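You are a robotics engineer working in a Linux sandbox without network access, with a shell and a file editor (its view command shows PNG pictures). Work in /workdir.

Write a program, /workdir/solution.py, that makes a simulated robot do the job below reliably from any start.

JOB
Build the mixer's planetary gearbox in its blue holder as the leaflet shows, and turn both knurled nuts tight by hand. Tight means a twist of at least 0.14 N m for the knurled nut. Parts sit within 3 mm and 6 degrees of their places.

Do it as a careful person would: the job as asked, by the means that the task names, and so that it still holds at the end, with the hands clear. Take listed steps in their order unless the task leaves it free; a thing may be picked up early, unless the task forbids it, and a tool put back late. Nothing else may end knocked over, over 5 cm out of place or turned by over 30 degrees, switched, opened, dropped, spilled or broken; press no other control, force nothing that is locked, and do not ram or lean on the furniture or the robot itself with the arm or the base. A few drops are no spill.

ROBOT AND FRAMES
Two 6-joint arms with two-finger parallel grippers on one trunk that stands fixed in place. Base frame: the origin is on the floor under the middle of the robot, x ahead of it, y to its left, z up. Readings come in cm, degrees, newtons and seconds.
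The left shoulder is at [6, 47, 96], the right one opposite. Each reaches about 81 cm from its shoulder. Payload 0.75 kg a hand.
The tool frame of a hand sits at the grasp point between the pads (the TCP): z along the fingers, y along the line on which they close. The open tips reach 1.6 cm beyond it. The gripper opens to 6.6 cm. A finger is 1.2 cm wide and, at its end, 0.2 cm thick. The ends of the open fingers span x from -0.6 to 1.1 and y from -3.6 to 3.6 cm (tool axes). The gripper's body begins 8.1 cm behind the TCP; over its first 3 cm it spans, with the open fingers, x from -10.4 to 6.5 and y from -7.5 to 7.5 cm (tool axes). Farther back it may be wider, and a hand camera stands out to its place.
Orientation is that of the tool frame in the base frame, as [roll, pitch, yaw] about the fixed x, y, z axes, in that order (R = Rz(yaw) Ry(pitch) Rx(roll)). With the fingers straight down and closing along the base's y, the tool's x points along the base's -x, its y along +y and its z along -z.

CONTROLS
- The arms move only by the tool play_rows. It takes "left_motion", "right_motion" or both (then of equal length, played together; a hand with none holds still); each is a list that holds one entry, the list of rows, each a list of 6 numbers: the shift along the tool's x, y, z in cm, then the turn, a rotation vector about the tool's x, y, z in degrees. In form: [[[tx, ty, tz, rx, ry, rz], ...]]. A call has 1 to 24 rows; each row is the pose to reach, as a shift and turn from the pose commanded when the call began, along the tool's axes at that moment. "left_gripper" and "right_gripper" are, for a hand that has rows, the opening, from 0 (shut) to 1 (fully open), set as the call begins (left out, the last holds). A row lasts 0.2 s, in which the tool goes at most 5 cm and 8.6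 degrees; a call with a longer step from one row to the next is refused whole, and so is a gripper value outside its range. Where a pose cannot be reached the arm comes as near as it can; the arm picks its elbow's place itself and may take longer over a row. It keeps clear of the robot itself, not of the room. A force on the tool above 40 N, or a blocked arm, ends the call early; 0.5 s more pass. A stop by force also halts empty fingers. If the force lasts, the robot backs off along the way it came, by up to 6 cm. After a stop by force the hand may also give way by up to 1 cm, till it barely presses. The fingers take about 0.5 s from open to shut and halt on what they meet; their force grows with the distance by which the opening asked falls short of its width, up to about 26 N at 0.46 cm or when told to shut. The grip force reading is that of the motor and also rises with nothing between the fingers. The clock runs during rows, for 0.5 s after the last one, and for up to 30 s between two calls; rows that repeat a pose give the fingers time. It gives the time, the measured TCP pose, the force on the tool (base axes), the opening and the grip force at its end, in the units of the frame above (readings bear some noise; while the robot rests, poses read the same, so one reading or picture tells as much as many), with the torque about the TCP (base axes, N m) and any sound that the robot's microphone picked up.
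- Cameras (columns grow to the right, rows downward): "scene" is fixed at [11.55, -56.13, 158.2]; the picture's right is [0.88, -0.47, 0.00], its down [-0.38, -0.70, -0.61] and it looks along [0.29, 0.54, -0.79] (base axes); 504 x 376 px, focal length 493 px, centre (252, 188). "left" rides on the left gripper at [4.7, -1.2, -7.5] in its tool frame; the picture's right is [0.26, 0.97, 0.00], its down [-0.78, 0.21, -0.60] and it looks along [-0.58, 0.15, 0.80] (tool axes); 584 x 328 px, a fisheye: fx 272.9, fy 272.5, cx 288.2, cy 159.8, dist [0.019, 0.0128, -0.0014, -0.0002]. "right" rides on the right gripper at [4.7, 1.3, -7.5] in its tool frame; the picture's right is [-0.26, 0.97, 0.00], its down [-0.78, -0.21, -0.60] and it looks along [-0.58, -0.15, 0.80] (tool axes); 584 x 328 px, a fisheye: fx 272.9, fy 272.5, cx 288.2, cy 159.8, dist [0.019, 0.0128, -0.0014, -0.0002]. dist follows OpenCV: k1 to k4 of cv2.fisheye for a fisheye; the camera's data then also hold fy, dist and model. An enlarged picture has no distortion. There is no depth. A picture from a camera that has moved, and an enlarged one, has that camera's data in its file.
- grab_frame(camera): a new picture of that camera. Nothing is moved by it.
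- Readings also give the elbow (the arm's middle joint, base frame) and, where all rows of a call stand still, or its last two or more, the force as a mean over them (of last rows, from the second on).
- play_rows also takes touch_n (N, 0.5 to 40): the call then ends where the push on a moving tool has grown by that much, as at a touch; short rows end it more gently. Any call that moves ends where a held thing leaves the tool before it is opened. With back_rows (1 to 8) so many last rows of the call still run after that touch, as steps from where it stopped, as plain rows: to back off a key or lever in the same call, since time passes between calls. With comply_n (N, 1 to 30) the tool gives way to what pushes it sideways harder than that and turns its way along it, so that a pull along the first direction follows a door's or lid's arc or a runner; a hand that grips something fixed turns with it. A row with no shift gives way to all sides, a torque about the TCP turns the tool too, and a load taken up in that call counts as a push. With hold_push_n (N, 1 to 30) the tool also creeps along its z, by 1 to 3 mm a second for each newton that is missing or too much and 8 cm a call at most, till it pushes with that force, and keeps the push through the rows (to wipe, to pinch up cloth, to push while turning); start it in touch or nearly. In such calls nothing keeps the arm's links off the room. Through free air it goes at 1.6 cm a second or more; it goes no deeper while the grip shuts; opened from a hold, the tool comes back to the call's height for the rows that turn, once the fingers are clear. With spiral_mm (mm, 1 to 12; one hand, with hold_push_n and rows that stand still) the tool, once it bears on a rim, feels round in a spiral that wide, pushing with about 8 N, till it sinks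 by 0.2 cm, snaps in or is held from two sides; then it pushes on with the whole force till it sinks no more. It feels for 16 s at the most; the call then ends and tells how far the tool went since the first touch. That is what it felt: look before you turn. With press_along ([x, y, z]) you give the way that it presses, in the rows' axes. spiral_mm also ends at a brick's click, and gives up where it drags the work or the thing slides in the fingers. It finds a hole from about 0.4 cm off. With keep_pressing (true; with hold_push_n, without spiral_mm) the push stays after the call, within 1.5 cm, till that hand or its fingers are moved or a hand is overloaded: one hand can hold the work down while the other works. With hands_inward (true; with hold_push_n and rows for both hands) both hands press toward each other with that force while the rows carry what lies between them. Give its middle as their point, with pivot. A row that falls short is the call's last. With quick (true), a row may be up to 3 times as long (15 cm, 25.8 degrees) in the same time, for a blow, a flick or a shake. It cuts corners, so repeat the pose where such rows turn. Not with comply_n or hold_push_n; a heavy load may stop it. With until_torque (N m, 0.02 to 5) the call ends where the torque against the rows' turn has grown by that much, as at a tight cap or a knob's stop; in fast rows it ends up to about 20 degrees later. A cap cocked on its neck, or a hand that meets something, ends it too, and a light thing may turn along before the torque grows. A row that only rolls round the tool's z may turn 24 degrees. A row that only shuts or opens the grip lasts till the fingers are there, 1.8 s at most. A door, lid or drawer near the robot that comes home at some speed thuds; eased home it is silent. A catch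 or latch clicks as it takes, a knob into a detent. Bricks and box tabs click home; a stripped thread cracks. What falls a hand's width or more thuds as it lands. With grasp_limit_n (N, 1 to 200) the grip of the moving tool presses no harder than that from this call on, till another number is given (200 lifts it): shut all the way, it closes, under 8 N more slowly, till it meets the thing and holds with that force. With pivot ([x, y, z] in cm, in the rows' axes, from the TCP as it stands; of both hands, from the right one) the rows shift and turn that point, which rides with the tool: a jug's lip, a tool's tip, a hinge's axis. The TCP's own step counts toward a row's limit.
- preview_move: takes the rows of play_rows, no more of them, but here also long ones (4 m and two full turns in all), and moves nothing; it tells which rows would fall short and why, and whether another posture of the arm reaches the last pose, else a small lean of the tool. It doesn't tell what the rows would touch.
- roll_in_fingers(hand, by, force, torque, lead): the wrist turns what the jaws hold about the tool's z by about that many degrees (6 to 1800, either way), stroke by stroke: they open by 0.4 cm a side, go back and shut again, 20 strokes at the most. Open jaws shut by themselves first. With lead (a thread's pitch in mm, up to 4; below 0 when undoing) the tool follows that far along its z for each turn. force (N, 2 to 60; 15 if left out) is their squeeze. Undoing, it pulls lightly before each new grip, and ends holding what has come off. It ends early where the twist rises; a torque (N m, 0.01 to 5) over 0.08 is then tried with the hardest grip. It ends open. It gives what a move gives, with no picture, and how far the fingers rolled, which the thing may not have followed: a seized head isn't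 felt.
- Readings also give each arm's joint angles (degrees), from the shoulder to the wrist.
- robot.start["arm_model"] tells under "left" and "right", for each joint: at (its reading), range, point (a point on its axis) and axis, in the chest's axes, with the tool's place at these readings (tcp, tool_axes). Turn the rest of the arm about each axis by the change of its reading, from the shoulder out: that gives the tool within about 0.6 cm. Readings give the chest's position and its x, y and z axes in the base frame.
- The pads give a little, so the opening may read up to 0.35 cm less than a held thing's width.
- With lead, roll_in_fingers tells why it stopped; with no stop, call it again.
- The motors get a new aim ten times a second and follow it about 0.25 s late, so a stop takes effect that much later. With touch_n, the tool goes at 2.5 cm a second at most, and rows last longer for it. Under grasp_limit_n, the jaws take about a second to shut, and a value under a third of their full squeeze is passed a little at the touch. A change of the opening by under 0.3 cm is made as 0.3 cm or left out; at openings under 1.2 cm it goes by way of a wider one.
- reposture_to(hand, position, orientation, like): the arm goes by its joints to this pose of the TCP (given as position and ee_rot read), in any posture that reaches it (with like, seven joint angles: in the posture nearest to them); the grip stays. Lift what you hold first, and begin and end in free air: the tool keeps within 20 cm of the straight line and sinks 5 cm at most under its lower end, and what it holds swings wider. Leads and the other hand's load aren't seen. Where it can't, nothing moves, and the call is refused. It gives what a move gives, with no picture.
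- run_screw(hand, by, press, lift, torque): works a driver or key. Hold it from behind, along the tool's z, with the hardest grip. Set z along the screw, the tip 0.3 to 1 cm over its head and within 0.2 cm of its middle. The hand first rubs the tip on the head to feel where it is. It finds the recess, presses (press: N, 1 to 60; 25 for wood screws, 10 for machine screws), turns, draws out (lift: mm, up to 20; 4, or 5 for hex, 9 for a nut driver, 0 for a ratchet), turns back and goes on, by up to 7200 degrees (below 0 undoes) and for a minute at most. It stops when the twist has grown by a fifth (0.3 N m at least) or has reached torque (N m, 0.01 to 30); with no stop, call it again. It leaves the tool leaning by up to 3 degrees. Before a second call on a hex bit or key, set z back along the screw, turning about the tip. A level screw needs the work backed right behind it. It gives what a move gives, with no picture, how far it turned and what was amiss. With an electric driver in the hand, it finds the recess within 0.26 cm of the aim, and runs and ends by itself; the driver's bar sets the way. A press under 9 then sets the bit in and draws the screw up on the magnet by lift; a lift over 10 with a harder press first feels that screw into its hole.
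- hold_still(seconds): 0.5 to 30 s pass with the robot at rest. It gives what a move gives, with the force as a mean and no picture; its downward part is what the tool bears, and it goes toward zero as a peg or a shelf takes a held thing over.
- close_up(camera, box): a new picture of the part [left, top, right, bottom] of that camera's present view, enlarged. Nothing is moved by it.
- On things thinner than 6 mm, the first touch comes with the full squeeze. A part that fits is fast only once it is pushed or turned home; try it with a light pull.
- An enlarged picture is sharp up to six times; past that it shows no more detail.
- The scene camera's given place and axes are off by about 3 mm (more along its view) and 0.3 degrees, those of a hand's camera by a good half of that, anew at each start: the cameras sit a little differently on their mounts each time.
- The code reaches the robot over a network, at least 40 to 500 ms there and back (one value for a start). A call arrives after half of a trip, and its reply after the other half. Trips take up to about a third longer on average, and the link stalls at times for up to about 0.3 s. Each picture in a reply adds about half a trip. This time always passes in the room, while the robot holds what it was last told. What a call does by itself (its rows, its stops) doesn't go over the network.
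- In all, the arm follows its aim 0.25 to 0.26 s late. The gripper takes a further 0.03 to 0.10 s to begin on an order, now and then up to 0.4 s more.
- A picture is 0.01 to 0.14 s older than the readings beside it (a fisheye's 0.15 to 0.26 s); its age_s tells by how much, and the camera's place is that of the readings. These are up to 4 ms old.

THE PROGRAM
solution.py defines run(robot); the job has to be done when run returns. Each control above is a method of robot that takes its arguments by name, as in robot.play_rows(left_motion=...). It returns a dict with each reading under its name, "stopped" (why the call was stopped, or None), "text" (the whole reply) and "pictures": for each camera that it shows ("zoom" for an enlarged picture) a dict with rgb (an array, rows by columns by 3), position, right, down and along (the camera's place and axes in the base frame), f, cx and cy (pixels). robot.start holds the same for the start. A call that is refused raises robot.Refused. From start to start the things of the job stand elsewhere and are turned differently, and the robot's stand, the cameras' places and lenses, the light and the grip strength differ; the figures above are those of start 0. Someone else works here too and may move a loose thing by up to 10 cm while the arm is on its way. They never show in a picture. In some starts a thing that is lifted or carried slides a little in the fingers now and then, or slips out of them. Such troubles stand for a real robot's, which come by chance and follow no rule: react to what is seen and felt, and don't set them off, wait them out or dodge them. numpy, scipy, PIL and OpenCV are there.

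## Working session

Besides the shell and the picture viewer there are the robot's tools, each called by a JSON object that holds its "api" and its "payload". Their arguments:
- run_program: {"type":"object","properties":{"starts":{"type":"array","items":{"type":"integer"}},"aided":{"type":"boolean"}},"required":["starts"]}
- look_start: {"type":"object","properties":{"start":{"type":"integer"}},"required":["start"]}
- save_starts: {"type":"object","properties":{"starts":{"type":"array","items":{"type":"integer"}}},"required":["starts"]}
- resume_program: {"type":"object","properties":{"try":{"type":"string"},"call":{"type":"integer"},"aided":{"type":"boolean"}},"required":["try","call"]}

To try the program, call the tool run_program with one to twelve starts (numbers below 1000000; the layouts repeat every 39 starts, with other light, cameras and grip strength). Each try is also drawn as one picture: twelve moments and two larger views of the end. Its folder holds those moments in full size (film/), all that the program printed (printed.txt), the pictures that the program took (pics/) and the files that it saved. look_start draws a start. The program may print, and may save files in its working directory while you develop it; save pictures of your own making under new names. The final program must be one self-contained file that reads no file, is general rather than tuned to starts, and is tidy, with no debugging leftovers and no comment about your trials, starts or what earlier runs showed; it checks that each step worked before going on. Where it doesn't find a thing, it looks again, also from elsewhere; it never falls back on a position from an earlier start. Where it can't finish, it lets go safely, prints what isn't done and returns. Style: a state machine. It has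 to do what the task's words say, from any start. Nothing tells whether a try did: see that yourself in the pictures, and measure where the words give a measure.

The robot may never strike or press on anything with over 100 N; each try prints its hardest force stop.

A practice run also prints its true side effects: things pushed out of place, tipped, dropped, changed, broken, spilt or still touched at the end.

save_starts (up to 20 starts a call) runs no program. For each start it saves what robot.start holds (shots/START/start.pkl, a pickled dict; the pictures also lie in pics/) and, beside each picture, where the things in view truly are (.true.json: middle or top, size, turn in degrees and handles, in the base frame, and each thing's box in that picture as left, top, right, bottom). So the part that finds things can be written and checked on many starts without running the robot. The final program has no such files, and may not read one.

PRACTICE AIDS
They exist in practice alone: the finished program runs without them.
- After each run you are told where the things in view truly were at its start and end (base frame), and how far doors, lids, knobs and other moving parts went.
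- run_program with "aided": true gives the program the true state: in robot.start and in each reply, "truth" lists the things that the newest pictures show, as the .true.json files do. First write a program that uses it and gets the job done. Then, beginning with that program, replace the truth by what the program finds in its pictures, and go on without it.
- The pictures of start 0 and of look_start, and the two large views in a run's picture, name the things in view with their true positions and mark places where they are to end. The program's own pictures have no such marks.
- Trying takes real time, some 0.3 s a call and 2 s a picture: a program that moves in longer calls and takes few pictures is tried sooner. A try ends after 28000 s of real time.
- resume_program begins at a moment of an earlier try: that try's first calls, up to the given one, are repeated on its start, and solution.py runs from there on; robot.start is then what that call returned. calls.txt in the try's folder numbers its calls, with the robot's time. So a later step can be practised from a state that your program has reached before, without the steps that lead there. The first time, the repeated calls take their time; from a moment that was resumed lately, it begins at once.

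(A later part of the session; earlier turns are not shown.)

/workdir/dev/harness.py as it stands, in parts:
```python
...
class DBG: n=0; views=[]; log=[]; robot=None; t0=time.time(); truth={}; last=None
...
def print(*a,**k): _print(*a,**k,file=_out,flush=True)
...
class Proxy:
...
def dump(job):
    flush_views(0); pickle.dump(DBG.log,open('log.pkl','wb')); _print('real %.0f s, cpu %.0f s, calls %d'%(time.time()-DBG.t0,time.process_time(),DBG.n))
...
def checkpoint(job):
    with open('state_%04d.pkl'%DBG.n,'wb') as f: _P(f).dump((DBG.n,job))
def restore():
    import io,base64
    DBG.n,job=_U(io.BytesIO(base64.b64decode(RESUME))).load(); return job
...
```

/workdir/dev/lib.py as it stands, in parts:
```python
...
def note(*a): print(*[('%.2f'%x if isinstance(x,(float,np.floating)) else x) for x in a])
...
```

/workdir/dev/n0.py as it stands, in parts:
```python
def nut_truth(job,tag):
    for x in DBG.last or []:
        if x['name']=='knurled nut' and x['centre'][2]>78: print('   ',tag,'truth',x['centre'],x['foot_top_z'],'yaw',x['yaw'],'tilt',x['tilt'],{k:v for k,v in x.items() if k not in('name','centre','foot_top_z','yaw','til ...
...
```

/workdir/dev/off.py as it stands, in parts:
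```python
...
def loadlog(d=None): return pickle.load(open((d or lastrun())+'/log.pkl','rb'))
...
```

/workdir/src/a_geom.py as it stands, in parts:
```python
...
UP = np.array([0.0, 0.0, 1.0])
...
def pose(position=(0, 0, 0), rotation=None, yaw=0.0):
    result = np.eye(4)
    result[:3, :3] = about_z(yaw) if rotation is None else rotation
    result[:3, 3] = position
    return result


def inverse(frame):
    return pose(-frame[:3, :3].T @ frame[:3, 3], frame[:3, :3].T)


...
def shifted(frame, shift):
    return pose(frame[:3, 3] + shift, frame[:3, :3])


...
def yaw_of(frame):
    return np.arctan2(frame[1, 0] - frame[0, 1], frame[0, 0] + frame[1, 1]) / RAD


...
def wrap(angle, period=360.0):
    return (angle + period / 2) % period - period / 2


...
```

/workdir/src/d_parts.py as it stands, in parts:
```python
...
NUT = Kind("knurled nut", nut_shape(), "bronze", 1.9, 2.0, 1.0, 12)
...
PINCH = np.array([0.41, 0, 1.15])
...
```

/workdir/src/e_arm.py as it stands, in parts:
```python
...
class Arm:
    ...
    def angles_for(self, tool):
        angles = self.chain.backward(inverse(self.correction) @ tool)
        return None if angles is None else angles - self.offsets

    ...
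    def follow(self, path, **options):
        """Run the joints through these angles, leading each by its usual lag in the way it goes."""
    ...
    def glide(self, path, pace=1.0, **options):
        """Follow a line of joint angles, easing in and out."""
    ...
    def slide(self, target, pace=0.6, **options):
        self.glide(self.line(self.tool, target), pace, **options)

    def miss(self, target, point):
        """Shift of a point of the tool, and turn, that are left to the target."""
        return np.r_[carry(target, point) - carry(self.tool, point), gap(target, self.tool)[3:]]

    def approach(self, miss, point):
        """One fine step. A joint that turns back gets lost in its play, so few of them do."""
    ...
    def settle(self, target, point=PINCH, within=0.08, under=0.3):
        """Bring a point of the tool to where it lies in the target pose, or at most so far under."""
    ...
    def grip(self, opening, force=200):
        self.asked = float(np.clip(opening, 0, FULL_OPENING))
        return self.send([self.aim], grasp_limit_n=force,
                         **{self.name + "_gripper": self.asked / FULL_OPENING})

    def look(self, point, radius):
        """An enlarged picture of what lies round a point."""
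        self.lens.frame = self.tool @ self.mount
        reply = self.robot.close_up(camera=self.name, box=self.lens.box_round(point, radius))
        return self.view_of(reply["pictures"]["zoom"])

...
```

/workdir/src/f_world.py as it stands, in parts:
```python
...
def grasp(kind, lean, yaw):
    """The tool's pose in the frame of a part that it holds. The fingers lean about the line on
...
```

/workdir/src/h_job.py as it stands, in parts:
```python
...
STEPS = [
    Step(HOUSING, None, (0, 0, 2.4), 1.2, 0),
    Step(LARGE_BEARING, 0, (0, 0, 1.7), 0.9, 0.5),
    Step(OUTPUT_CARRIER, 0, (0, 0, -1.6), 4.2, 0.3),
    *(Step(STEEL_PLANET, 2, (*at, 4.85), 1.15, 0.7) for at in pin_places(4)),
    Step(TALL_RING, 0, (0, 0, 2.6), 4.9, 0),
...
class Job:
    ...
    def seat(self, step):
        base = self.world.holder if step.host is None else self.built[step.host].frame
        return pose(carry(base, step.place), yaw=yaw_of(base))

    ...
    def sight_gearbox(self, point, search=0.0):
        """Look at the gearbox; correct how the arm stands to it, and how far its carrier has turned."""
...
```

```bash
cd /workdir; cut -c1-300 runs/034_start1/notes.txt | tail -42
```

```text
1121: gearbox 0.60 1180 [ 0.01  0.    0.02 -0.02 -0.06 -0.25]
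1124: !! play_rows ['stopped in row 13 (left hand): the torque grew by the amount asked; the commanded pose is now the measured one']
1124: stroke 0 127.35 STOP
1130: stroke 1 65.50 None
     truth [45.2, -1.1, 84.2] [83.2, 85.1] yaw 124.0 tilt 0 {}
1150: 3.30 [ 0.01 -0.   -0.03  0.02  0.04  0.03  0.02  0.03  0.02  0.04  0.07  0.07  0.04  0.05  0.04]
1150: 3.30 [ 0.08  0.09  0.11  0.08  0.04  0.03  0.01  0.    0.   -0.02 -0.02 -0.01  0.04  0.04  0.05]
1150: 3.30 [-0.68 -0.59 -0.41 -1.03 -0.81 -1.51 -0.87 -1.29 -2.12 -0.96 -1.   -0.61 -0.88 -1.11 -0.65]
1150: 3.30 [ 0.41  0.19  0.28  0.39  0.35  0.38  0.02  0.07  0.34 -0.06  0.24  0.09  0.14  0.08 -0.11]
1169: 0 [ 0.05  0.03  0.05  0.03 -0.01 -0.02 -0.08 -0.07 -0.03 -0.07 -0.09 -0.08 -0.04 -0.05 -0.02]
1169: 0 [0.1  0.13 0.1  0.11 0.1  0.12 0.14 0.17 0.14 0.15 0.16 0.17 0.16 0.14 0.13]
1169: 0 [-0.58 -0.58 -1.05 -0.94 -1.25 -0.99 -1.95 -2.05 -2.52 -1.53 -2.11 -2.01 -1.3  -1.52 -1.21]
1169: 0 [ 0.11  0.14  0.31  0.32  0.37  0.11  0.59  0.6   0.84  0.42  0.72  0.71  0.23  0.26 -0.11]
     truth [45.2, -1.1, 84.2] [83.2, 85.1] yaw 58.0 tilt 0 {}
1171: hold [-0.07 -0.18  0.09] -1.21 94.89
1172: hold [-0.07 -0.2   0.14] -1.15 94.83
1173: hold [-0.05 -0.2   0.1 ] -1.02 94.73
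     truth [45.2, -1.1, 84.2] [83.2, 85.1] yaw 58.0 tilt 0 {}
1193: 3.30 [ 0.02 -0.02 -0.01 -0.06  0.02  0.01  0.04  0.02  0.04  0.   -0.01  0.06  0.04  0.02  0.01]
1193: 3.30 [ 0.07  0.11  0.09  0.13  0.06  0.05  0.04 -0.01  0.    0.03  0.03  0.01  0.03  0.06  0.06]
1193: 3.30 [-0.51 -0.57 -0.54 -1.   -1.02 -1.13 -1.55 -1.64 -1.41 -1.59 -0.67 -1.03 -1.05 -0.76 -0.69]
1193: 3.30 [-0.3  -0.22 -0.25 -0.11 -0.03  0.01  0.18  0.06  0.03  0.2  -0.11 -0.13 -0.02 -0.14  0.04]
1198: limit 0.02 146.26 None
1203: limit 0.04 145.74 None
1208: limit 0.06 146.11 None
     truth [45.2, -1.1, 84.2] [83.2, 85.1] yaw 52.0 tilt 0 {}
```

```bash
cd /workdir; cat > dev/n5.py <<'E'
def run(robot):
    DBG.robot=robot=Proxy(robot); job=restore()
    try:
        world=job.world; seat=job.seat(STEPS[16]); nut=job.built[-1]; arm=job.arm; lean,first,last=30,185,65; base=yaw_of(seat)
        tool=lambda yaw,h=0.,dx=0.: shifted(pose(seat[:3,3],yaw=base)@grasp(NUT,lean,yaw),UP*(h+.15))@pose((dx,0,0))
        def sweep(a,b,pace,h=0,dx=0,**k):
            try: arm.glide([arm.angles_for(tool(y,h,dx)) for y in np.linspace(a,b,16)[1:]],pace,**k)
            except Trouble as t: return 'STOP'
        def now(): return 125+wrap(yaw_of(arm.tool@inverse(tool(0)))-125)
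        def truth(): arm.look(nut.middle+UP*.9,1); nut_truth(job,'')
        job.sight_gearbox(seat[:3,3]+UP)
        for k in range(3):
            arm.approach(arm.miss(tool(first),PINCH),PINCH)
            arm.grip(0); sweep(first,last,1.)
            arm.grip(3.3); sweep(last,first if k<2 else 112,1.)
        truth(); job.sight_gearbox(seat[:3,3]+UP); checkpoint(job)
        for h,dx,opening in ((0,0,3.3),(0,0,0),(-.45,-.1,0),(-.85,-.35,0),(-.85,-.35,3.3)):
            arm.settle(tool(112,h,dx),within=.12,under=.15); arm.grip(opening); out=[]; o=arm.opening
            if opening==0: arm.look(nut.middle,2.2).marks.append(np.zeros((1,2)))
            for y in range(112,68,-6):
                arm.follow([arm.angles_for(tool(y-d,h,dx)) for d in (3,6)]); out.append((arm.torque@arm.tool[:3,2],arm.torque[2],arm.miss(tool(y-6,h,dx),PINCH)[2]))
            for c in np.array(out).T: note(h,opening,o,c,c[2:].mean())
            if opening==0: truth()
            arm.grip(3.2); sweep(64,112,1.,h,dx)
        arm.slide(shifted(arm.tool,UP*3),.3)
    except Exception: traceback.print_exc()
    finally: dump(job)
E
R=030_start1:1120 ./mk harness n0 n5
```

```text
(no output)
```

{"api": "resume_program", "payload": {"try": "030_start1", "call": 1120, "aided": true}}

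```text
start 1: the program ran to its end; ended at 1733 s after 92 calls; force stops 0; side effects: none; picture: runs/035_start1/film.png
truly, at the start (base frame, cm): gearbox housing middle [35.1, 2.9, 77.8], turned -102.0 degrees; large ball bearing middle [44.6, 24.8, 74.4], turned -134.0 degrees; output carrier middle [37.1, -40.6, 77.0], turned 153.0 degrees; black planet carrier middle [48.2, -28.5, 77.3], turned -90.0 degrees; motor pinion middle [51.2, -4.5, 75.9], turned 167.0 degrees; steel planet gear middle [29.9, -7.4, 74.6], turned -117.0 degrees; steel planet gear middle [36.7, -24.3, 74.6], turned 77.0 degrees; steel planet gear middle [39.8, -32.7, 74.6], turned -87.0 degrees; steel planet gear middle [26.6, -16.4, 74.6], turned -68.0 degrees; bronze planet gear middle [36.6, -7.6, 74.5], turned 61.0 degrees; bronze planet gear middle [34.7, -11.9, 74.5], turned -2.0 degrees; bronze planet gear middle [43.7, -13.8, 74.5], turned 20.0 degrees; tall black ring gear middle [32.6, 23.1, 75.0], turned -164.0 degrees; short bronze ring gear middle [40.2, 13.6, 74.7], turned -173.0 degrees; gearbox end cover middle [53.7, 24.8, 74.8], turned 125.0 degrees; small ball bearing middle [58.0, -35.4, 74.4], turned 52.0 degrees
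truly, at the end (base frame, cm): gearbox housing middle [45.1, -4.5, 80.2], turned -92.0 degrees; motor pinion middle [45.1, -4.5, 83.3], turned -63.0 degrees; tall black ring gear middle [45.1, -4.4, 80.0], turned -92.0 degrees; short bronze ring gear middle [45.1, -4.4, 81.7], turned 88.0 degrees; gearbox end cover middle [45.1, -4.5, 83.2], turned 87.0 degrees; small ball bearing middle [45.1, -4.5, 83.7], turned 133.0 degrees; knurled nut middle [47.6, -14.9, 74.9], turned -88.0 degrees; knurled nut middle [45.2, -1.1, 84.2], turned 49.0 degrees; mixer gearbox leaflet middle [64.5, -3.5, 87.3], turned -89.0 degrees; shaft rack middle [48.2, -27.6, 75.3], turned -90.0 degrees; black end plate middle [33.1, -53.0, 74.6], turned -90.0 degrees; motor cylinder middle [42.1, -52.5, 76.0], turned -90.0 degrees; bronze end plate middle [50.9, -52.5, 74.6], turned -90.0 degrees
real 184 s, cpu 2 s, calls 1212
```

```bash
cd /workdir; cut -c1-300 runs/035_start1/notes.txt | tail -42; ls runs/035_start1/dbg* runs/035_start1/state*
```

```text
1121: gearbox 0.60 1180 [ 0.01  0.    0.02 -0.02 -0.06 -0.25]
     truth [45.2, -1.1, 84.2] [83.2, 85.1] yaw 55.0 tilt 0 {}
1138: gearbox 0.64 1472 [ 0.08  0.08  0.06 -0.38 -0.51 -0.77]
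1149: 0 3.30 3.25 [ 0.03  0.01  0.02  0.01  0.03  0.07  0.05 -0.04] 0.02
1149: 0 3.30 3.25 [0.06 0.05 0.06 0.07 0.07 0.03 0.04 0.1 ] 0.06
1149: 0 3.30 3.25 [ 0.06  0.03  0.05  0.07  0.06 -0.01  0.04  0.03] 0.04
1162: 0 0 1.85 [-0.05 -0.07 -0.06 -0.06 -0.13 -0.1  -0.12 -0.16] -0.10
1162: 0 0 1.85 [0.18 0.17 0.16 0.16 0.22 0.22 0.2  0.25] 0.20
1162: 0 0 1.85 [-0.06 -0.07 -0.09 -0.07 -0.08 -0.06 -0.07 -0.06] -0.07
     truth [45.2, -1.1, 84.2] [83.2, 85.1] yaw 53.0 tilt 0 {}
1177: -0.45 0 1.85 [-0.16 -0.1  -0.04 -0.03 -0.06 -0.11 -0.15 -0.19] -0.09
1177: -0.45 0 1.85 [0.25 0.21 0.1  0.11 0.21 0.23 0.24 0.28] 0.19
1177: -0.45 0 1.85 [0.07 0.06 0.05 0.05 0.07 0.06 0.04 0.06] 0.05
     truth [45.2, -1.1, 84.2] [83.2, 85.1] yaw 51.0 tilt 0 {}
1193: -0.85 0 1.85 [-0.13 -0.11 -0.05 -0.06 -0.12 -0.19 -0.13 -0.14] -0.11
1193: -0.85 0 1.85 [0.24 0.19 0.14 0.18 0.23 0.26 0.21 0.24] 0.21
1193: -0.85 0 1.85 [-0.02 -0.02 -0.02 -0.04 -0.02 -0.01 -0.06 -0.01] -0.03
     truth [45.2, -1.1, 84.2] [83.2, 85.1] yaw 49.0 tilt 0 {}
1209: -0.85 3.30 3.15 [ 0.04  0.05  0.01  0.07  0.03  0.03 -0.01 -0.  ] 0.02
1209: -0.85 3.30 3.15 [0.04 0.05 0.06 0.01 0.03 0.07 0.1  0.08] 0.06
1209: -0.85 3.30 3.15 [ 0.19  0.16  0.08  0.08  0.01  0.07  0.01 -0.01] 0.04
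runs/035_start1/dbg_1121.jpg
runs/035_start1/dbg_1138.jpg
runs/035_start1/dbg_1154.jpg
runs/035_start1/dbg_1169.jpg
runs/035_start1/dbg_1185.jpg
runs/035_start1/state_1138.pkl
```

```bash
cd /workdir; cat > /tmp/dr.py <<'E'
exec(open('/workdir/dev/lib.py').read())
d,a,b=sys.argv[1],int(sys.argv[2]),int(sys.argv[3])
L=loadlog(d); R={l['n']:l for l in L if 'name' in l}
for l in L:
    if 'drive' in l and a<=l['drive']<=b:
        r=R[l['drive']]['r']; n=l['arm']
        print(l['drive'],'daim',l['aim']-l['q0']-l['lead0'],'dq',l['q']-l['q0'],'lead',l['lead'],r[n+'_position'],r[n+'_wrist_force'])
print(l.get('q'),l.get('lag'))
E
python3 /tmp/dr.py runs/033_start1 1162 1186 | sed 's/  */ /g'; grep -n -B3 "does not get" runs/026_start{1,2,5}/notes.txt | cut -c1-200
```

```text
1162 daim [ 0.01 0.27 -0.04 -0.09 0. 0.14] dq [-0.11 0.07 0.47 -0.32 -0.26 -0.05] lead [ 0.44 0.31 -0.18 -0.05 -0.14 0.6 ] [45.13, -8.56, 86.83] [-7.1, -9.2, 0.3]
1163 daim [ 0.12 0.25 -0.22 0. 0. 0.19] dq [-0.04 0.25 -0.16 0. 0.07 0.16] lead [ 0.6 0.32 -0.24 -0.05 -0.21 0.62] [45.17, -8.58, 86.68] [-6.6, -8.2, -0.2]
1164 daim [ 0.15 0.08 -0.14 -0. 0. 0.17] dq [-0.01 0.02 -0.03 0. 0.01 -0.01] lead [ 0.76 0.39 -0.35 -0.05 -0.23 0.8 ] [45.18, -8.58, 86.68] [-7.5, -9.1, 0.3]
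1165 daim [ 0.15 0.08 -0.13 -0. 0. 0.17] dq [ 0.03 0.12 -0.26 -0.07 0.23 0.14] lead [ 0.88 0.34 -0.22 0.01 -0.46 0.83] [45.2, -8.56, 86.7] [-9.3, -9.6, -0.8]
1166 daim [ 0.15 0.07 -0.1 0. 0. 0.17] dq [ 0.04 0.15 -0.31 -0.06 0.25 0.04] lead [ 1. 0.27 -0.01 0.07 -0.7 0.96] [45.22, -8.52, 86.72] [-4.7, -7.2, 1.1]
1167 daim [ 0.15 0.06 -0.05 0. 0. 0.19] dq [-0. 0.03 -0.06 -0.01 0.04 0.2 ] lead [ 1.15 0.29 -0. 0.09 -0.75 0.94] [45.23, -8.52, 86.72] [-4.5, -7.7, 0.9]
1168 daim [ 0.15 0.05 -0.04 0. 0. 0.16] dq [ 0.02 -0.02 0.05 -0.09 -0.08 0.16] lead [ 1.27 0.37 -0.09 0.18 -0.67 0.94] [45.24, -8.52, 86.72] [-3.9, -6.1, 2.5]
1169 daim [ 0.16 0.05 -0.02 0. 0. 0.14] dq [ 0.06 0.02 -0.05 -0.17 0.07 0.31] lead [ 1.37 0.39 -0.06 0.35 -0.74 0.78] [45.24, -8.52, 86.73] [-5.2, -9.4, 2.8]
1170 daim [ 0.16 0.06 -0.02 0. 0. 0.13] dq [-0.01 0.02 -0.04 -0.01 0.03 0.09] lead [ 1.54 0.43 -0.04 0.35 -0.77 0.81] [45.25, -8.52, 86.73] [-7.1, -11.5, 2.8]
1171 daim [ 0.17 0.05 -0.01 0. 0. 0.11] dq [ 0.03 -0.02 0.04 -0.1 -0.06 0.26] lead [ 1.68 0.5 -0.09 0.46 -0.71 0.66] [45.26, -8.52, 86.73] [-6.5, -11.1, 3.2]
1172 daim [0.17 0.05 0. 0. 0. 0.09] dq [ 0.03 -0.01 0.02 -0.09 -0.06 0.16] lead [ 1.81 0.55 -0.11 0.55 -0.65 0.59] [45.27, -8.51, 86.73] [-5.5, -9.7, 4.2]
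1173 daim [0.17 0.06 0. 0. 0.02 0.08] dq [ 0.01 0.08 -0.12 -0.07 0.14 0.13] lead [ 1.98 0.54 0.01 0.62 -0.76 0.54] [45.28, -8.52, 86.72] [-7.4, -11.5, 5.4]
1174 daim [0.18 0.04 0. 0. 0.02 0.08] dq [ 0.04 -0.03 0.04 -0.1 -0.06 0.17] lead [ 2.12 0.61 -0.03 0.72 -0.68 0.45] [45.28, -8.51, 86.73] [-6.0, -12.6, 5.0]
1175 daim [0.18 0.05 0. 0. 0.03 0.07] dq [-0. -0.01 -0.01 0. 0.01 -0. ] lead [ 2.3 0.67 -0.02 0.72 -0.66 0.52] [45.28, -8.51, 86.74] [-6.6, -13.4, 4.9]
1176 daim [0.18 0.06 0. 0. 0.03 0.07] dq [ 0.02 0.1 -0.18 -0.06 0.16 0.03] lead [ 2.46 0.64 0.15 0.78 -0.8 0.55] [45.29, -8.5, 86.74] [-4.6, -11.4, 5.2]
1177 daim [0.18 0.06 0. 0. 0.05 0.08] dq [ 0.01 -0.02 0.03 -0. -0.01 0.01] lead [ 2.64 0.71 0.12 0.78 -0.73 0.62] [45.28, -8.5, 86.74] [-3.4, -11.0, 7.6]
1178 daim [0.18 0. 0. 0. 0.07 0.07] dq [ 0.05 0.03 -0.04 -0.16 0.05 0.2 ] lead [ 2.76 0.69 0.16 0.94 -0.71 0.48] [45.28, -8.5, 86.74] [0.9, -7.1, 8.7]
1179 daim [ 0.19 0. -0.02 0. 0.2 0.08] dq [ 0.05 0.05 -0.14 -0.06 0.17 0.06] lead [ 2.9 0.63 0.28 1. -0.68 0.5 ] [45.26, -8.48, 86.76] [-6.1, -14.2, 5.4]
1180 daim [0.17 0.08 0. 0. 0.02 0.08] dq [ 0.01 -0.02 0.03 -0. -0.01 0.01] lead [ 3.06 0.73 0.25 1. -0.65 0.57] [45.25, -8.48, 86.76] [-4.0, -11.9, 7.3]
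1181 daim [0.12 0.01 0. 0. 0.13 0.07] dq [ 0.02 0.05 -0.09 -0.06 0.12 0.03] lead [ 3.17 0.7 0.34 1.06 -0.64 0.6 ] [45.25, -8.49, 86.76] [3.1, -4.2, 10.9]
1182 daim [ 0.11 0. -0.09 0. 0.12 0.05] dq [ 0.01 -0. 0.02 -0.01 -0.01 0.11] lead [ 3.27 0.7 0.22 1.07 -0.51 0.54] [45.24, -8.49, 86.75] [4.0, -5.3, 10.0]
1183 daim [ 0.13 0.01 -0.1 0. 0. 0.03] dq [ 0.03 -0.05 0.09 -0.09 -0.1 0.06] lead [ 3.37 0.75 0.02 1.16 -0.41 0.51] [45.24, -8.49, 86.75] [0.7, -8.1, 7.7]
1184 daim [ 0.2 0.12 -0.14 0. 0. 0.06] dq [ 0.01 -0.01 0.01 -0.01 0.01 0.11] lead [ 3.57 0.88 -0.13 1.17 -0.42 0.46] [45.23, -8.49, 86.75] [-0.8, -11.0, 9.0]
1185 daim [0.24 0.02 0. 0. 0.01 0.06] dq [ 0.01 0.01 -0.04 0. 0.03 0. ] lead [ 3.8 0.89 -0.09 1.17 -0.44 0.52] [45.23, -8.48, 86.76] [-3.6, -13.2, 9.0]
1186 daim [0.22 0.01 0. 0. 0.21 0.08] dq [ 0.15 0.03 -0.06 -0.3 0.09 0.24] lead [ 3.87 0.86 -0.03 1.47 -0.32 0.35] [45.2, -8.45, 86.77] [-0.5, -11.5, 9.7]
None None
runs/026_start1/notes.txt-166-154: == motor pinion right -15 190 0 0.32
runs/026_start1/notes.txt-167-157: locate motor pinion 0.77 [ 0.07  0.21  0.02  0.12 -0.23 -0.47] steel
runs/026_start1/notes.txt-168-160: locate motor pinion 0.65 [ 0.01  0.02 -0.04  0.07 -0.18 -0.29] steel
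runs/026_start1/notes.txt:169:pick: the arm does not get to its place
--
runs/026_start2/notes.txt-591-906: gearbox 0.74 324 [ 0.19 -0.08 -0.01  0.45  0.   -0.26]
runs/026_start2/notes.txt-592-906: grip 0.71 [-0.01 -0.01 -0.   -0.02 -0.04  0.  ]
runs/026_start2/notes.txt-593-906: seen [ 0.26  0.   -3.45  0.85  0.28 -0.45] over entry 1.50
runs/026_start2/notes.txt:594:insert: the arm does not get to its place
--
runs/026_start5/notes.txt-111-226: gearbox 0.72 228 [ 0.02  0.04 -0.08  0.24  0.01 -0.28]
runs/026_start5/notes.txt-112-226: grip 0.77 [-0.03 -0.01 -0.   -0.01  0.28 -0.02]
runs/026_start5/notes.txt-113-226: seen [ 0.05  0.04 -5.15  1.35 -0.22  0.06] over entry 0.95
runs/026_start5/notes.txt:114:insert: the arm does not get to its place
--
runs/026_start5/notes.txt-344-647: carrier 0.69 [-0.01 -0.01  0.   -0.   -0.   -0.14]
runs/026_start5/notes.txt-345-647: grip 0.73 [ 0.01 -0.01  0.01  0.01 -0.01  0.16]
runs/026_start5/notes.txt-346-647: seen [-0.17 -0.01 -2.46  0.27 -1.08 -0.18] over entry 1.63
runs/026_start5/notes.txt:347:insert: the arm does not get to its place
```

```bash
cd /workdir; ls; wc -l src/* dev/*; cat mk
```

```text
__pycache__
dev
mk
pics
runs
sheet
shots
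solution.py
src
start0
tile.py
v
   100 src/a_geom.py
   138 src/b_shape.py
   252 src/c_view.py
   174 src/d_parts.py
   246 src/e_arm.py
   261 src/f_world.py
   106 src/g_see.py
   125 src/g_sort.py
   441 src/h_job.py
   154 dev/base.py
    22 dev/e1.py
    21 dev/e2.py
    23 dev/e3.py
    26 dev/e4.py
    54 dev/e5.py
     5 dev/ed.py
    82 dev/harness.py
    91 dev/lib.py
     9 dev/n0.py
    42 dev/n1.py
    33 dev/n2.py
    31 dev/n3.py
    27 dev/n4.py
    27 dev/n5.py
    34 dev/off.py
    25 dev/t1.py
    49 dev/t2.py
    39 dev/t3.py
    43 dev/t4.py
    21 dev/t5.py
  2701 total
#!/bin/sh
# mk [dev modules]   (R=run:call resumes from that checkpoint)
cd /workdir; (for f in src/*.py; do cat $f; printf '\n\n'; done; for f in "$@"; do cat dev/$f.py; done
if [ -n "$R" ]; then python3 - <<P
import glob,base64
r,c='$R'.split(':'); f=glob.glob('runs/%s*/state_%04d.pkl'%(r,int(c)))[0]
print('RESUME=%r'%base64.b64encode(open(f,'rb').read()))
P
fi) > solution.py; python3 -m py_compile solution.py
```

```bash
cd /workdir; cat src/a_geom.py src/b_shape.py src/c_view.py
```

```text
import collections
import enum
import functools
import itertools
import math
from dataclasses import dataclass, field

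import cv2
import numpy as np
from scipy import ndimage
from scipy.optimize import least_squares, nnls
from scipy.spatial import ConvexHull
from scipy.spatial.transform import Rotation

# ----------------------------------------------------------------------------------------------
# Frames. Lengths are in cm, angles in degrees, poses are 4 x 4 matrices.
# ----------------------------------------------------------------------------------------------

RAD = np.pi / 180
BENCH = 74.0
UP = np.array([0.0, 0.0, 1.0])


def turn(vector):
    return cv2.Rodrigues(np.asarray(vector, float) * RAD)[0]


def turn_of(matrix):
    return Rotation.from_matrix(matrix).as_rotvec(degrees=True)


def about_y(angle):
    cos, sin = math.cos(angle * RAD), math.sin(angle * RAD)
    return np.array([[cos, 0, sin], [0, 1, 0], [-sin, 0, cos]])


def about_z(angle):
    cos, sin = math.cos(angle * RAD), math.sin(angle * RAD)
    return np.array([[cos, -sin, 0], [sin, cos, 0], [0, 0, 1]])


def pose(position=(0, 0, 0), rotation=None, yaw=0.0):
    result = np.eye(4)
    result[:3, :3] = about_z(yaw) if rotation is None else rotation
    result[:3, 3] = position
    return result


def inverse(frame):
    return pose(-frame[:3, :3].T @ frame[:3, 3], frame[:3, :3].T)


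def carry(frame, points):
    return np.asarray(points, float) @ frame[:3, :3].T + frame[:3, 3]


def nudge(step, pivot):
    """The motion that turns by step[3:] about the pivot and shifts by step[:3]."""
    rotation = turn(step[3:])
    return pose(pivot - rotation @ pivot + step[:3], rotation)


def shifted(frame, shift):
    return pose(frame[:3, 3] + shift, frame[:3, :3])


def gap(target, frame):
    """Shift and turn, in base axes, that lead from a frame to the target."""
    return np.r_[target[:3, 3] - frame[:3, 3], turn_of(target[:3, :3] @ frame[:3, :3].T)]


def between(start, end, share):
    step = gap(end, start) * share
    return pose(start[:3, 3] + step[:3], turn(step[3:]) @ start[:3, :3])


def yaw_of(frame):
    return np.arctan2(frame[1, 0] - frame[0, 1], frame[0, 0] + frame[1, 1]) / RAD


def tilt_of(frame):
    return np.arccos(np.clip(frame[2, 2], -1, 1)) / RAD


def wrap(angle, period=360.0):
    return (angle + period / 2) % period - period / 2


def heading(angle):
    return np.stack([np.cos(angle * RAD), np.sin(angle * RAD), np.zeros_like(angle)], -1)


def length(vector):
    return np.linalg.norm(vector, axis=-1)


def unit(vector):
    return vector / (length(vector)[..., None] + 1e-12)


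# ----------------------------------------------------------------------------------------------
# Shapes: edges to look for, and solids that hide them or stand in the way.
# ----------------------------------------------------------------------------------------------


class Shape:
    def __init__(self, spacing=0.12):
        self.spacing = spacing
        self.points = np.zeros((0, 3))
        self.tangents = np.zeros((0, 3))
        self.barrels = []
        self.tubes = []
        self.hulls = []
        self.corners = []

    def add(self, points, tangents):
        self.points = np.vstack([self.points, points])
        self.tangents = np.vstack([self.tangents, np.broadcast_to(tangents, np.shape(points))])
        return self

    def line(self, start, end):
        start, end = np.array(start, float), np.array(end, float)
        count = max(1, round(length(end - start) / self.spacing))
        along = (np.arange(count)[:, None] + 0.5) / count
        return self.add(start + along * (end - start), unit(end - start))

    def outline(self, corners, z):
        for start, end in zip(corners, np.roll(corners, 1, axis=0)):
            self.line([*start[:2], z], [*end[:2], z])
        return self

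    def circle(self, radius, z, at=(0, 0), angles=None):
        if angles is None:
            count = max(12, round(2 * np.pi * radius / self.spacing))
            angles = (np.arange(count) + 0.5) * 360 / count
        return self.add(heading(angles) * radius + [*at, z], heading(angles + 90))

    def barrel(self, radius, low, high, at=(0, 0)):
        """The two sides of an upright cylinder, wherever it is seen from."""
        count = max(2, round((high - low) / self.spacing))
        heights = low + (np.arange(count) + 0.5) / count * (high - low)
        self.barrels.append((np.array([*at, 0.0]), radius, heights))
        return self

    def tube(self, radius, low, high, bore=0.0, at=(0, 0)):
        self.tubes.append((*at, radius, bore, low, high))
        return self

    def drum(self, radius, low, high, bore=0.0):
        self.tube(radius, low, high, bore).barrel(radius, low, high)
        return self.circle(radius, low).circle(radius, high)

    def pin(self, radius, low, high, at=(0, 0)):
        """An upright rod with a chamfered end."""
        self.tube(radius, low, high - 0.1, at=at).barrel(radius, low, high - 0.1, at)
        return self.circle(radius - 0.09, high, at).circle(radius, high - 0.1, at)

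    def teeth(self, count, tip, root, z):
        for angle in np.arange(count) * 360 / count:
            out, side = heading(angle), heading(angle + 90)
            self.add([out * tip + UP * z], side)
            for way in (-0.065, 0.065):
                self.add([out * (tip + root) / 2 + side * way + UP * z],
                         unit(out * (tip - root) - side * way))
        return self

    def hull(self, corners):
        self.corners.append(np.asarray(corners, float))
        self.hulls.append(np.unique(ConvexHull(corners).equations.round(6), axis=0))
        return self

    def box(self, xs, ys, zs):
        return self.hull(np.array(list(itertools.product(xs, ys, zs)), float))

    def skin(self):
        """Points spread over its solids."""
        points = []
        for x, y, radius, bore, low, high in self.tubes:
            for out in np.arange(radius, bore, -0.5):
                count = int(out * 16) + 4
                rim = heading(np.arange(count) * 360 / count) * out + (x, y, 0)
                levels = np.linspace(high, low, int((high - low) / 0.4) + 2)
                points += [rim + UP * z for z in levels[:None if out == radius else 1]]
        for corners in self.corners:
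            for start, end in itertools.combinations(corners, 2):
                points.append(np.linspace(start, end, int(length(end - start) / 0.5) + 2))
        return np.unique(np.vstack(points).round(3), axis=0)

    def edges(self, eye):
        """Edge points and their directions, for an eye given in the shape's frame."""
        points, tangents = [self.points], [self.tangents]
        for centre, radius, heights in self.barrels:
            towards = eye[:2] - centre[:2]
            if length(towards) > radius + 0.5:
                middle = np.arctan2(towards[1], towards[0]) / RAD
                half = np.arccos(radius / length(towards)) / RAD
                for side in (middle - half, middle + half):
                    points.append(centre + heading(side) * radius + heights[:, None] * UP)
                    tangents.append(np.tile(UP, (len(heights), 1)))
        return np.vstack(points), np.vstack(tangents)

    def hides(self, points, eye, grow):
        """Which points, in the shape's frame, lie behind its solids grown by so much."""
        rays = eye - points
        rays[np.abs(rays) < 1e-9] = 1e-9
        hidden = np.zeros(len(points), bool)
        for x, y, radius, bore, low, high in self.tubes:
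            ends = (np.array([[low - grow], [high + grow]]) - points[:, 2]) / rays[:, 2]
            first, last = np.maximum(ends.min(0), 0), np.minimum(ends.max(0), 1)
            start, slope = points[:, :2] - (x, y), rays[:, :2]
            nearest = np.clip(-(start * slope).sum(1) / (slope ** 2).sum(1), first, last)
            least, at_first, at_last = (
                length(start + slope * t[:, None]) for t in (nearest, first, last))
            hidden |= ((first < last) & (least < radius + grow)
                       & (np.maximum(at_first, at_last) > bore - grow * (bore > 0)))
        for planes in self.hulls:
            rate = rays @ planes[:, :3].T + 1e-12
            cross = (grow - planes[:, 3] - points @ planes[:, :3].T) / rate
            first = np.where(rate < 0, cross, 0).max(1, initial=0)
            last = np.where(rate > 0, cross, 1).min(1, initial=1)
            hidden |= first < last
        return hidden

    def distance(self, points):
        """About how far points, in the shape's frame, are from its solids."""
        nearest = np.full(len(points), 99.0)
        for x, y, radius, bore, low, high in self.tubes:
            out = length(points[:, :2] - (x, y))
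            across = np.maximum(out - radius, bore - out) if bore else out - radius
            upright = np.maximum(low - points[:, 2], points[:, 2] - high)
            outside = np.hypot(np.maximum(across, 0), np.maximum(upright, 0))
            nearest = np.minimum(nearest, outside + np.minimum(np.maximum(across, upright), 0))
        for planes in self.hulls:
            nearest = np.minimum(nearest, (points @ planes[:, :3].T + planes[:, 3]).max(1))
        return nearest


# ----------------------------------------------------------------------------------------------
# Pictures, and fitting shapes to their edges.
# ----------------------------------------------------------------------------------------------


def camera_frame(picture):
    axes = np.stack([picture["right"], picture["down"], picture["along"]], 1)
    return pose(picture["position"], Rotation.from_matrix(axes).as_matrix())


class View:
    """A picture with its lens and the camera's best known pose."""

    def __init__(self, picture, frame=None):
        self.rgb = np.asarray(picture["rgb"])
        self.frame = camera_frame(picture) if frame is None else frame
        self.focal = np.array([picture["f"], picture.get("fy", picture["f"])])
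        self.centre = np.array([picture["cx"], picture["cy"]]) - 0.5
        self.fisheye = picture["dist"] if picture.get("model") == "fisheye" else None
        self.size = np.array(self.rgb.shape[1::-1])
        self.blockers = []
        self.grains = {}
        self.smooth = cv2.GaussianBlur(self.rgb.astype(np.float32), (0, 0), 0.8)

    @property
    def eye(self):
        return self.frame[:3, 3]

    def tint(self):
        """How much redder and bluer than the green bench each pixel is, and how much lighter."""
        red, green, blue = np.moveaxis(np.log(self.smooth + 8), 2, 0)
        tint = np.stack([red - green, blue - green, green], -1)
        greenish = (tint[..., 0] < -0.07) & (np.abs(tint[..., 1] + 0.19) < 0.12) & (green > 4.2)
        return tint - (np.median(tint[greenish], 0) if greenish.any() else (-0.17, -0.19, 5.1))

    def colours(self):
        redder, bluer, lighter = np.moveaxis(self.tint, 2, 0)
        blurred = cv2.GaussianBlur(lighter, (0, 0), 1)
        plain = np.hypot(*np.gradient(blurred)) < 0.04
        return {"green": (np.hypot(redder, bluer) < 0.1) & plain,
                "blue": (bluer > 0.15) & (bluer > redder + 0.1),
                "red": (redder > 0.55) & (bluer > -0.1),
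                "bronze": (redder > 0.2) & (bluer < -0.12),
                "black": lighter < -0.5}

    def colours_of(self, shape, frame, others=()):
        """The colours that a body may have, going by its pixels."""
        pixels = self.grid[0][self.covered_by(shape, frame)]
        level = frame[2, 3] + shape.skin[:, 2].mean()
        x, y = pixels[self.sees(self.on_level(pixels, level), others)].T
        lighter = self.tint[y, x, 2]
        glaring = (lighter > 0.2) & ~self.colours["bronze"][y, x]
        for colour, least in (("red", 0.08 * len(x)), ("bronze", 0.25 * (~glaring).sum() + 3),
                              ("blue", 0.5 * len(x) - 1)):
            if self.colours[colour][y, x].sum() > least:
                return [colour]
        return ["black"] * bool(np.median(lighter) < -0.45) + ["steel"] * bool(np.median(lighter) > -0.8)

    def grid(self):
        """Pixels spread over the picture, and the places on the bench's level that they show."""
        step = 1 if self.fisheye is not None else 2
        pixels = np.stack(np.meshgrid(*(np.arange(0, size, step) for size in self.size)), -1)
        return pixels, self.on_level(pixels, BENCH)

    def covered_by(self, shape, frame, grow=0.0):
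        """Which pixels of the grid show this body."""
        pixels, places = self.grid
        outline = self.project(carry(frame, shape.skin))
        margin = 2 + 1.5 * grow * self.scale(frame[:3, 3])
        near = ((pixels > outline.min(0) - margin) & (pixels < outline.max(0) + margin)).all(-1)
        back, beyond = inverse(frame), 2 * places[near] - self.eye
        near[near] = shape.hides(carry(back, beyond), carry(back, self.eye), grow)
        return near

    def project(self, points):
        local = (np.asarray(points, float) - self.eye) @ self.frame[:3, :3]
        if self.fisheye is None:
            return local[..., :2] / np.maximum(local[..., 2:], 1e-3) * self.focal + self.centre
        out = length(local[..., :2])[..., None] + 1e-9
        angle = np.arctan2(out, local[..., 2:])
        bent = angle * np.polyval([*self.fisheye[::-1], 1], angle ** 2)
        return local[..., :2] / out * bent * self.focal + self.centre

    def rays(self, pixels):
        flat = (np.asarray(pixels, float) - self.centre) / self.focal
        if self.fisheye is not None:
            bent = angle = length(flat)[..., None] + 1e-9
            for _ in range(6):
                angle = bent / np.polyval([*self.fisheye[::-1], 1], angle ** 2)
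            flat = flat / bent * np.tan(np.minimum(angle, 1.5))
        return unit(np.concatenate([flat, np.ones_like(flat[..., :1])], -1)) @ self.frame[:3, :3].T

    def on_level(self, pixels, z):
        rays = self.rays(pixels)
        return self.eye + rays * ((z - self.eye[2]) / np.minimum(rays[..., 2:], -1e-3))

    def inside(self, pixels, margin=0):
        return ((pixels >= margin) & (pixels <= self.size - 1 - margin)).all(-1)

    def scale(self, point):
        """Pixels to the cm at a point."""
        across = unit(np.cross(point - self.eye, self.frame[:3, 1]))
        return length(self.project(point + 0.1 * across) - self.project(point)) * 10

    def box_round(self, point, radius):
        """The square of the picture that shows what lies round a point."""
        half = np.clip(radius * self.scale(point), self.size[0] / 12, self.size[1] / 2)
        middle = np.clip(self.project(point), half, self.size - half)
        return [*(middle - half).tolist(), *(middle + half).tolist()]

    def sample(self, pixels, image=None):
        pixels = np.asarray(pixels, np.float32)
        return cv2.remap(self.smooth if image is None else image, pixels[..., 0], pixels[..., 1],
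                         cv2.INTER_LINEAR, borderMode=cv2.BORDER_REPLICATE)

    def sees(self, points, others=()):
        """Which points are in the picture and behind nothing."""
        seen = self.inside(self.project(points), 3)
        for shape, frame, grow in [*others, *self.blockers]:
            back = inverse(frame)
            seen[seen] = ~shape.hides(carry(back, points[seen]), carry(back, self.eye), grow)
        return seen

    def edges(self, bodies, others=()):
        """Points of the bodies' visible edges, their pixels, and the edges' normals there."""
        points, tangents = [], []
        for shape, frame in bodies:
            local, along = shape.edges(carry(inverse(frame), self.eye))
            points.append(carry(frame, local))
            tangents.append(along @ frame[:3, :3].T)
        points, tangents = np.vstack(points), np.vstack(tangents)
        seen = self.sees(points, [(*body, -0.012) for body in bodies] + list(others))
        seen &= np.abs((unit(points - self.eye) * tangents).sum(1)) < 0.97
        points, tangents = points[seen], tangents[seen]
        pixels = self.project(points)
        along = unit(self.project(points + 0.01 * tangents) - pixels)
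        return points, pixels, along[:, ::-1] * (1, -1)

    def steps_across(self, pixels, normals, reach):
        """Where the colour steps along each normal within so many pixels, and how clearly."""
        offsets = np.arange(-reach - 2.0, reach + 2.5)
        sideways = normals[:, ::-1] * (1, -1)
        middle = pixels[:, None] + normals[:, None] * offsets[:, None]
        left, centre, right = (self.sample(middle + k * sideways[:, None]) for k in (-1.5, 0, 1.5))
        profile = (left + centre + right) / 3
        slope = length(profile[:, 2:] - profile[:, :-2]) / 2
        drift = length(right - left)[:, 2:-2] / 3
        before, here, after = slope[:, :-2], slope[:, 1:-1], slope[:, 2:]
        peak = (here > before) & (here >= after) & self.inside(middle[:, 2:-2], 2)
        place = offsets[2:-2] + 0.5 * (before - after) / np.minimum(before - 2 * here + after, -1e-6)
        clarity = here ** 2 / (here ** 2 + 25 + 4 * drift ** 2)
        return np.where(peak, place, 0), np.where(peak, clarity, 0)

    def grain_of(self, shrink):
        """The direction of the edges, as a doubled angle, in the picture made smaller."""
        if shrink not in self.grains:
            small = cv2.resize(cv2.GaussianBlur(self.smooth, (0, 0), 0.6 * shrink), None,
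                               fx=1 / shrink, fy=1 / shrink, interpolation=cv2.INTER_LINEAR)
            across, down = (cv2.Sobel(small, cv2.CV_32F, 1 - k, k) / 8 for k in (0, 1))
            xx, yy, xy = (across ** 2).sum(2), (down ** 2).sum(2), (across * down).sum(2)
            self.grains[shrink] = np.stack([xx - yy, 2 * xy]) / (xx + yy + 20)
        return self.grains[shrink]

    def best_shift(self, bodies, reach, others=(), grain=0.06):
        """The shift in pixels, within reach (cm), that lays the bodies' edges on the picture's."""
        points, pixels, normals = self.edges(bodies, others)
        if len(points) < 8:
            return np.zeros(2), 0.0
        scale = self.scale(points.mean(0))
        shrink = max(1.0, round(2 * grain * scale) / 2)
        span = int(np.ceil(reach * scale / shrink))
        grain = self.grain_of(shrink)
        cells = np.round((pixels + 0.5) / shrink + 0.5).astype(int)
        cells = np.clip(cells, 0, np.array(grain.shape[:0:-1]) + 1)
        grain = np.pad(grain, ((0, 0), (span + 1, span + 1), (span + 1, span + 1)))
        doubled = np.stack([normals[:, 0] ** 2 - normals[:, 1] ** 2, 2 * normals.prod(1)], 1)
        score = np.zeros((2 * span + 1,) * 2, np.float32)
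        for (x, y), (a, b) in zip(cells, doubled.astype(np.float32)):
            window = grain[:, y:y + 2 * span + 1, x:x + 2 * span + 1]
            score += a * window[0] + b * window[1]
        y, x = np.unravel_index(score.argmax(), score.shape)
        return (np.array([x, y]) - span) * shrink, float(score.max() / len(cells))


@dataclass
class Fit:
    motion: np.ndarray
    spread: np.ndarray
    match: float
    count: int


def spread_of(shift, angle):
    """Covariance of a pose from its standard deviations of shift and of turn."""
    return np.diag(np.r_[np.broadcast_to(shift, 3), np.broadcast_to(angle, 3)] ** 2 + 1e-10)


def pixel_rates(view, points, pivot):
    """How the points' pixels follow a nudge about the pivot."""
    pixels = view.project(points)
    by_shift = np.stack([view.project(points + 0.01 * axis) - pixels for axis in np.eye(3)], 2) * 100
    by_turn = np.cross((points - pivot)[:, None], by_shift) * RAD
    return np.concatenate([by_shift, by_turn], 2)


def fit(views, bodies, pivot, spread, others=(), search=0.0, reach=0.2, grain=0.06):
    """Move the bodies as one, within the given spread, till their edges lie on the pictures'."""
    stiffness = np.linalg.inv(spread)
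    step = np.zeros(6)

    def moved():
        return [(shape, nudge(step, pivot) @ frame) for shape, frame in bodies]

    if search:
        shift, _ = views[0].best_shift(bodies, search, others, grain)
        points = views[0].edges(bodies, others)[0]
        if len(points):
            rates = pixel_rates(views[0], points, pivot).reshape(-1, 6)
            weight = 10 / len(points)
            step = np.linalg.solve(weight * rates.T @ rates + stiffness,
                                   weight * rates.T @ np.tile(shift, len(points)))
    information, matches = stiffness, np.zeros(0)
    for width in (reach, reach / 2, reach / 4):
        found = []
        for view in views:
            points, pixels, normals = view.edges(moved(), others)
            if len(points) >= 6:
                window = max(3, int(round(width * view.scale(points.mean(0)))))
                rates = np.einsum("nk,nkj->nj", normals, pixel_rates(view, points, pivot + step[:3]))
                found.append((rates, window, *view.steps_across(pixels, normals, window)))
        change = np.zeros(6)
        for share in (0.5, 0.5, 0.35, 0.35, 0.25, 0.25, 0.2):
            information, pull, matches = stiffness.copy(), -stiffness @ (step + change), [np.zeros(0)]
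            for rates, window, places, clarity in found:
                blur = max(0.8, share * window)
                misses = places - (rates @ change)[:, None]
                likely = clarity * np.exp(-0.5 * (misses / blur) ** 2)
                likely /= likely.sum(1, keepdims=True) + 0.2
                trust = 1 / (4 * blur ** 2)
                information += trust * (rates.T * likely.sum(1)) @ rates
                pull += trust * rates.T @ (likely * misses).sum(1)
                matches.append((clarity * (np.abs(misses) < 1.5)).max(1))
            change += np.linalg.solve(information, pull)
            matches = np.concatenate(matches)
        step = np.r_[step[:3] + change[:3], turn_of(turn(change[3:]) @ turn(step[3:]))]
    match = float(matches.mean()) if len(matches) else 0.0
    return Fit(nudge(step, pivot), np.linalg.inv(information), match, len(matches))
```

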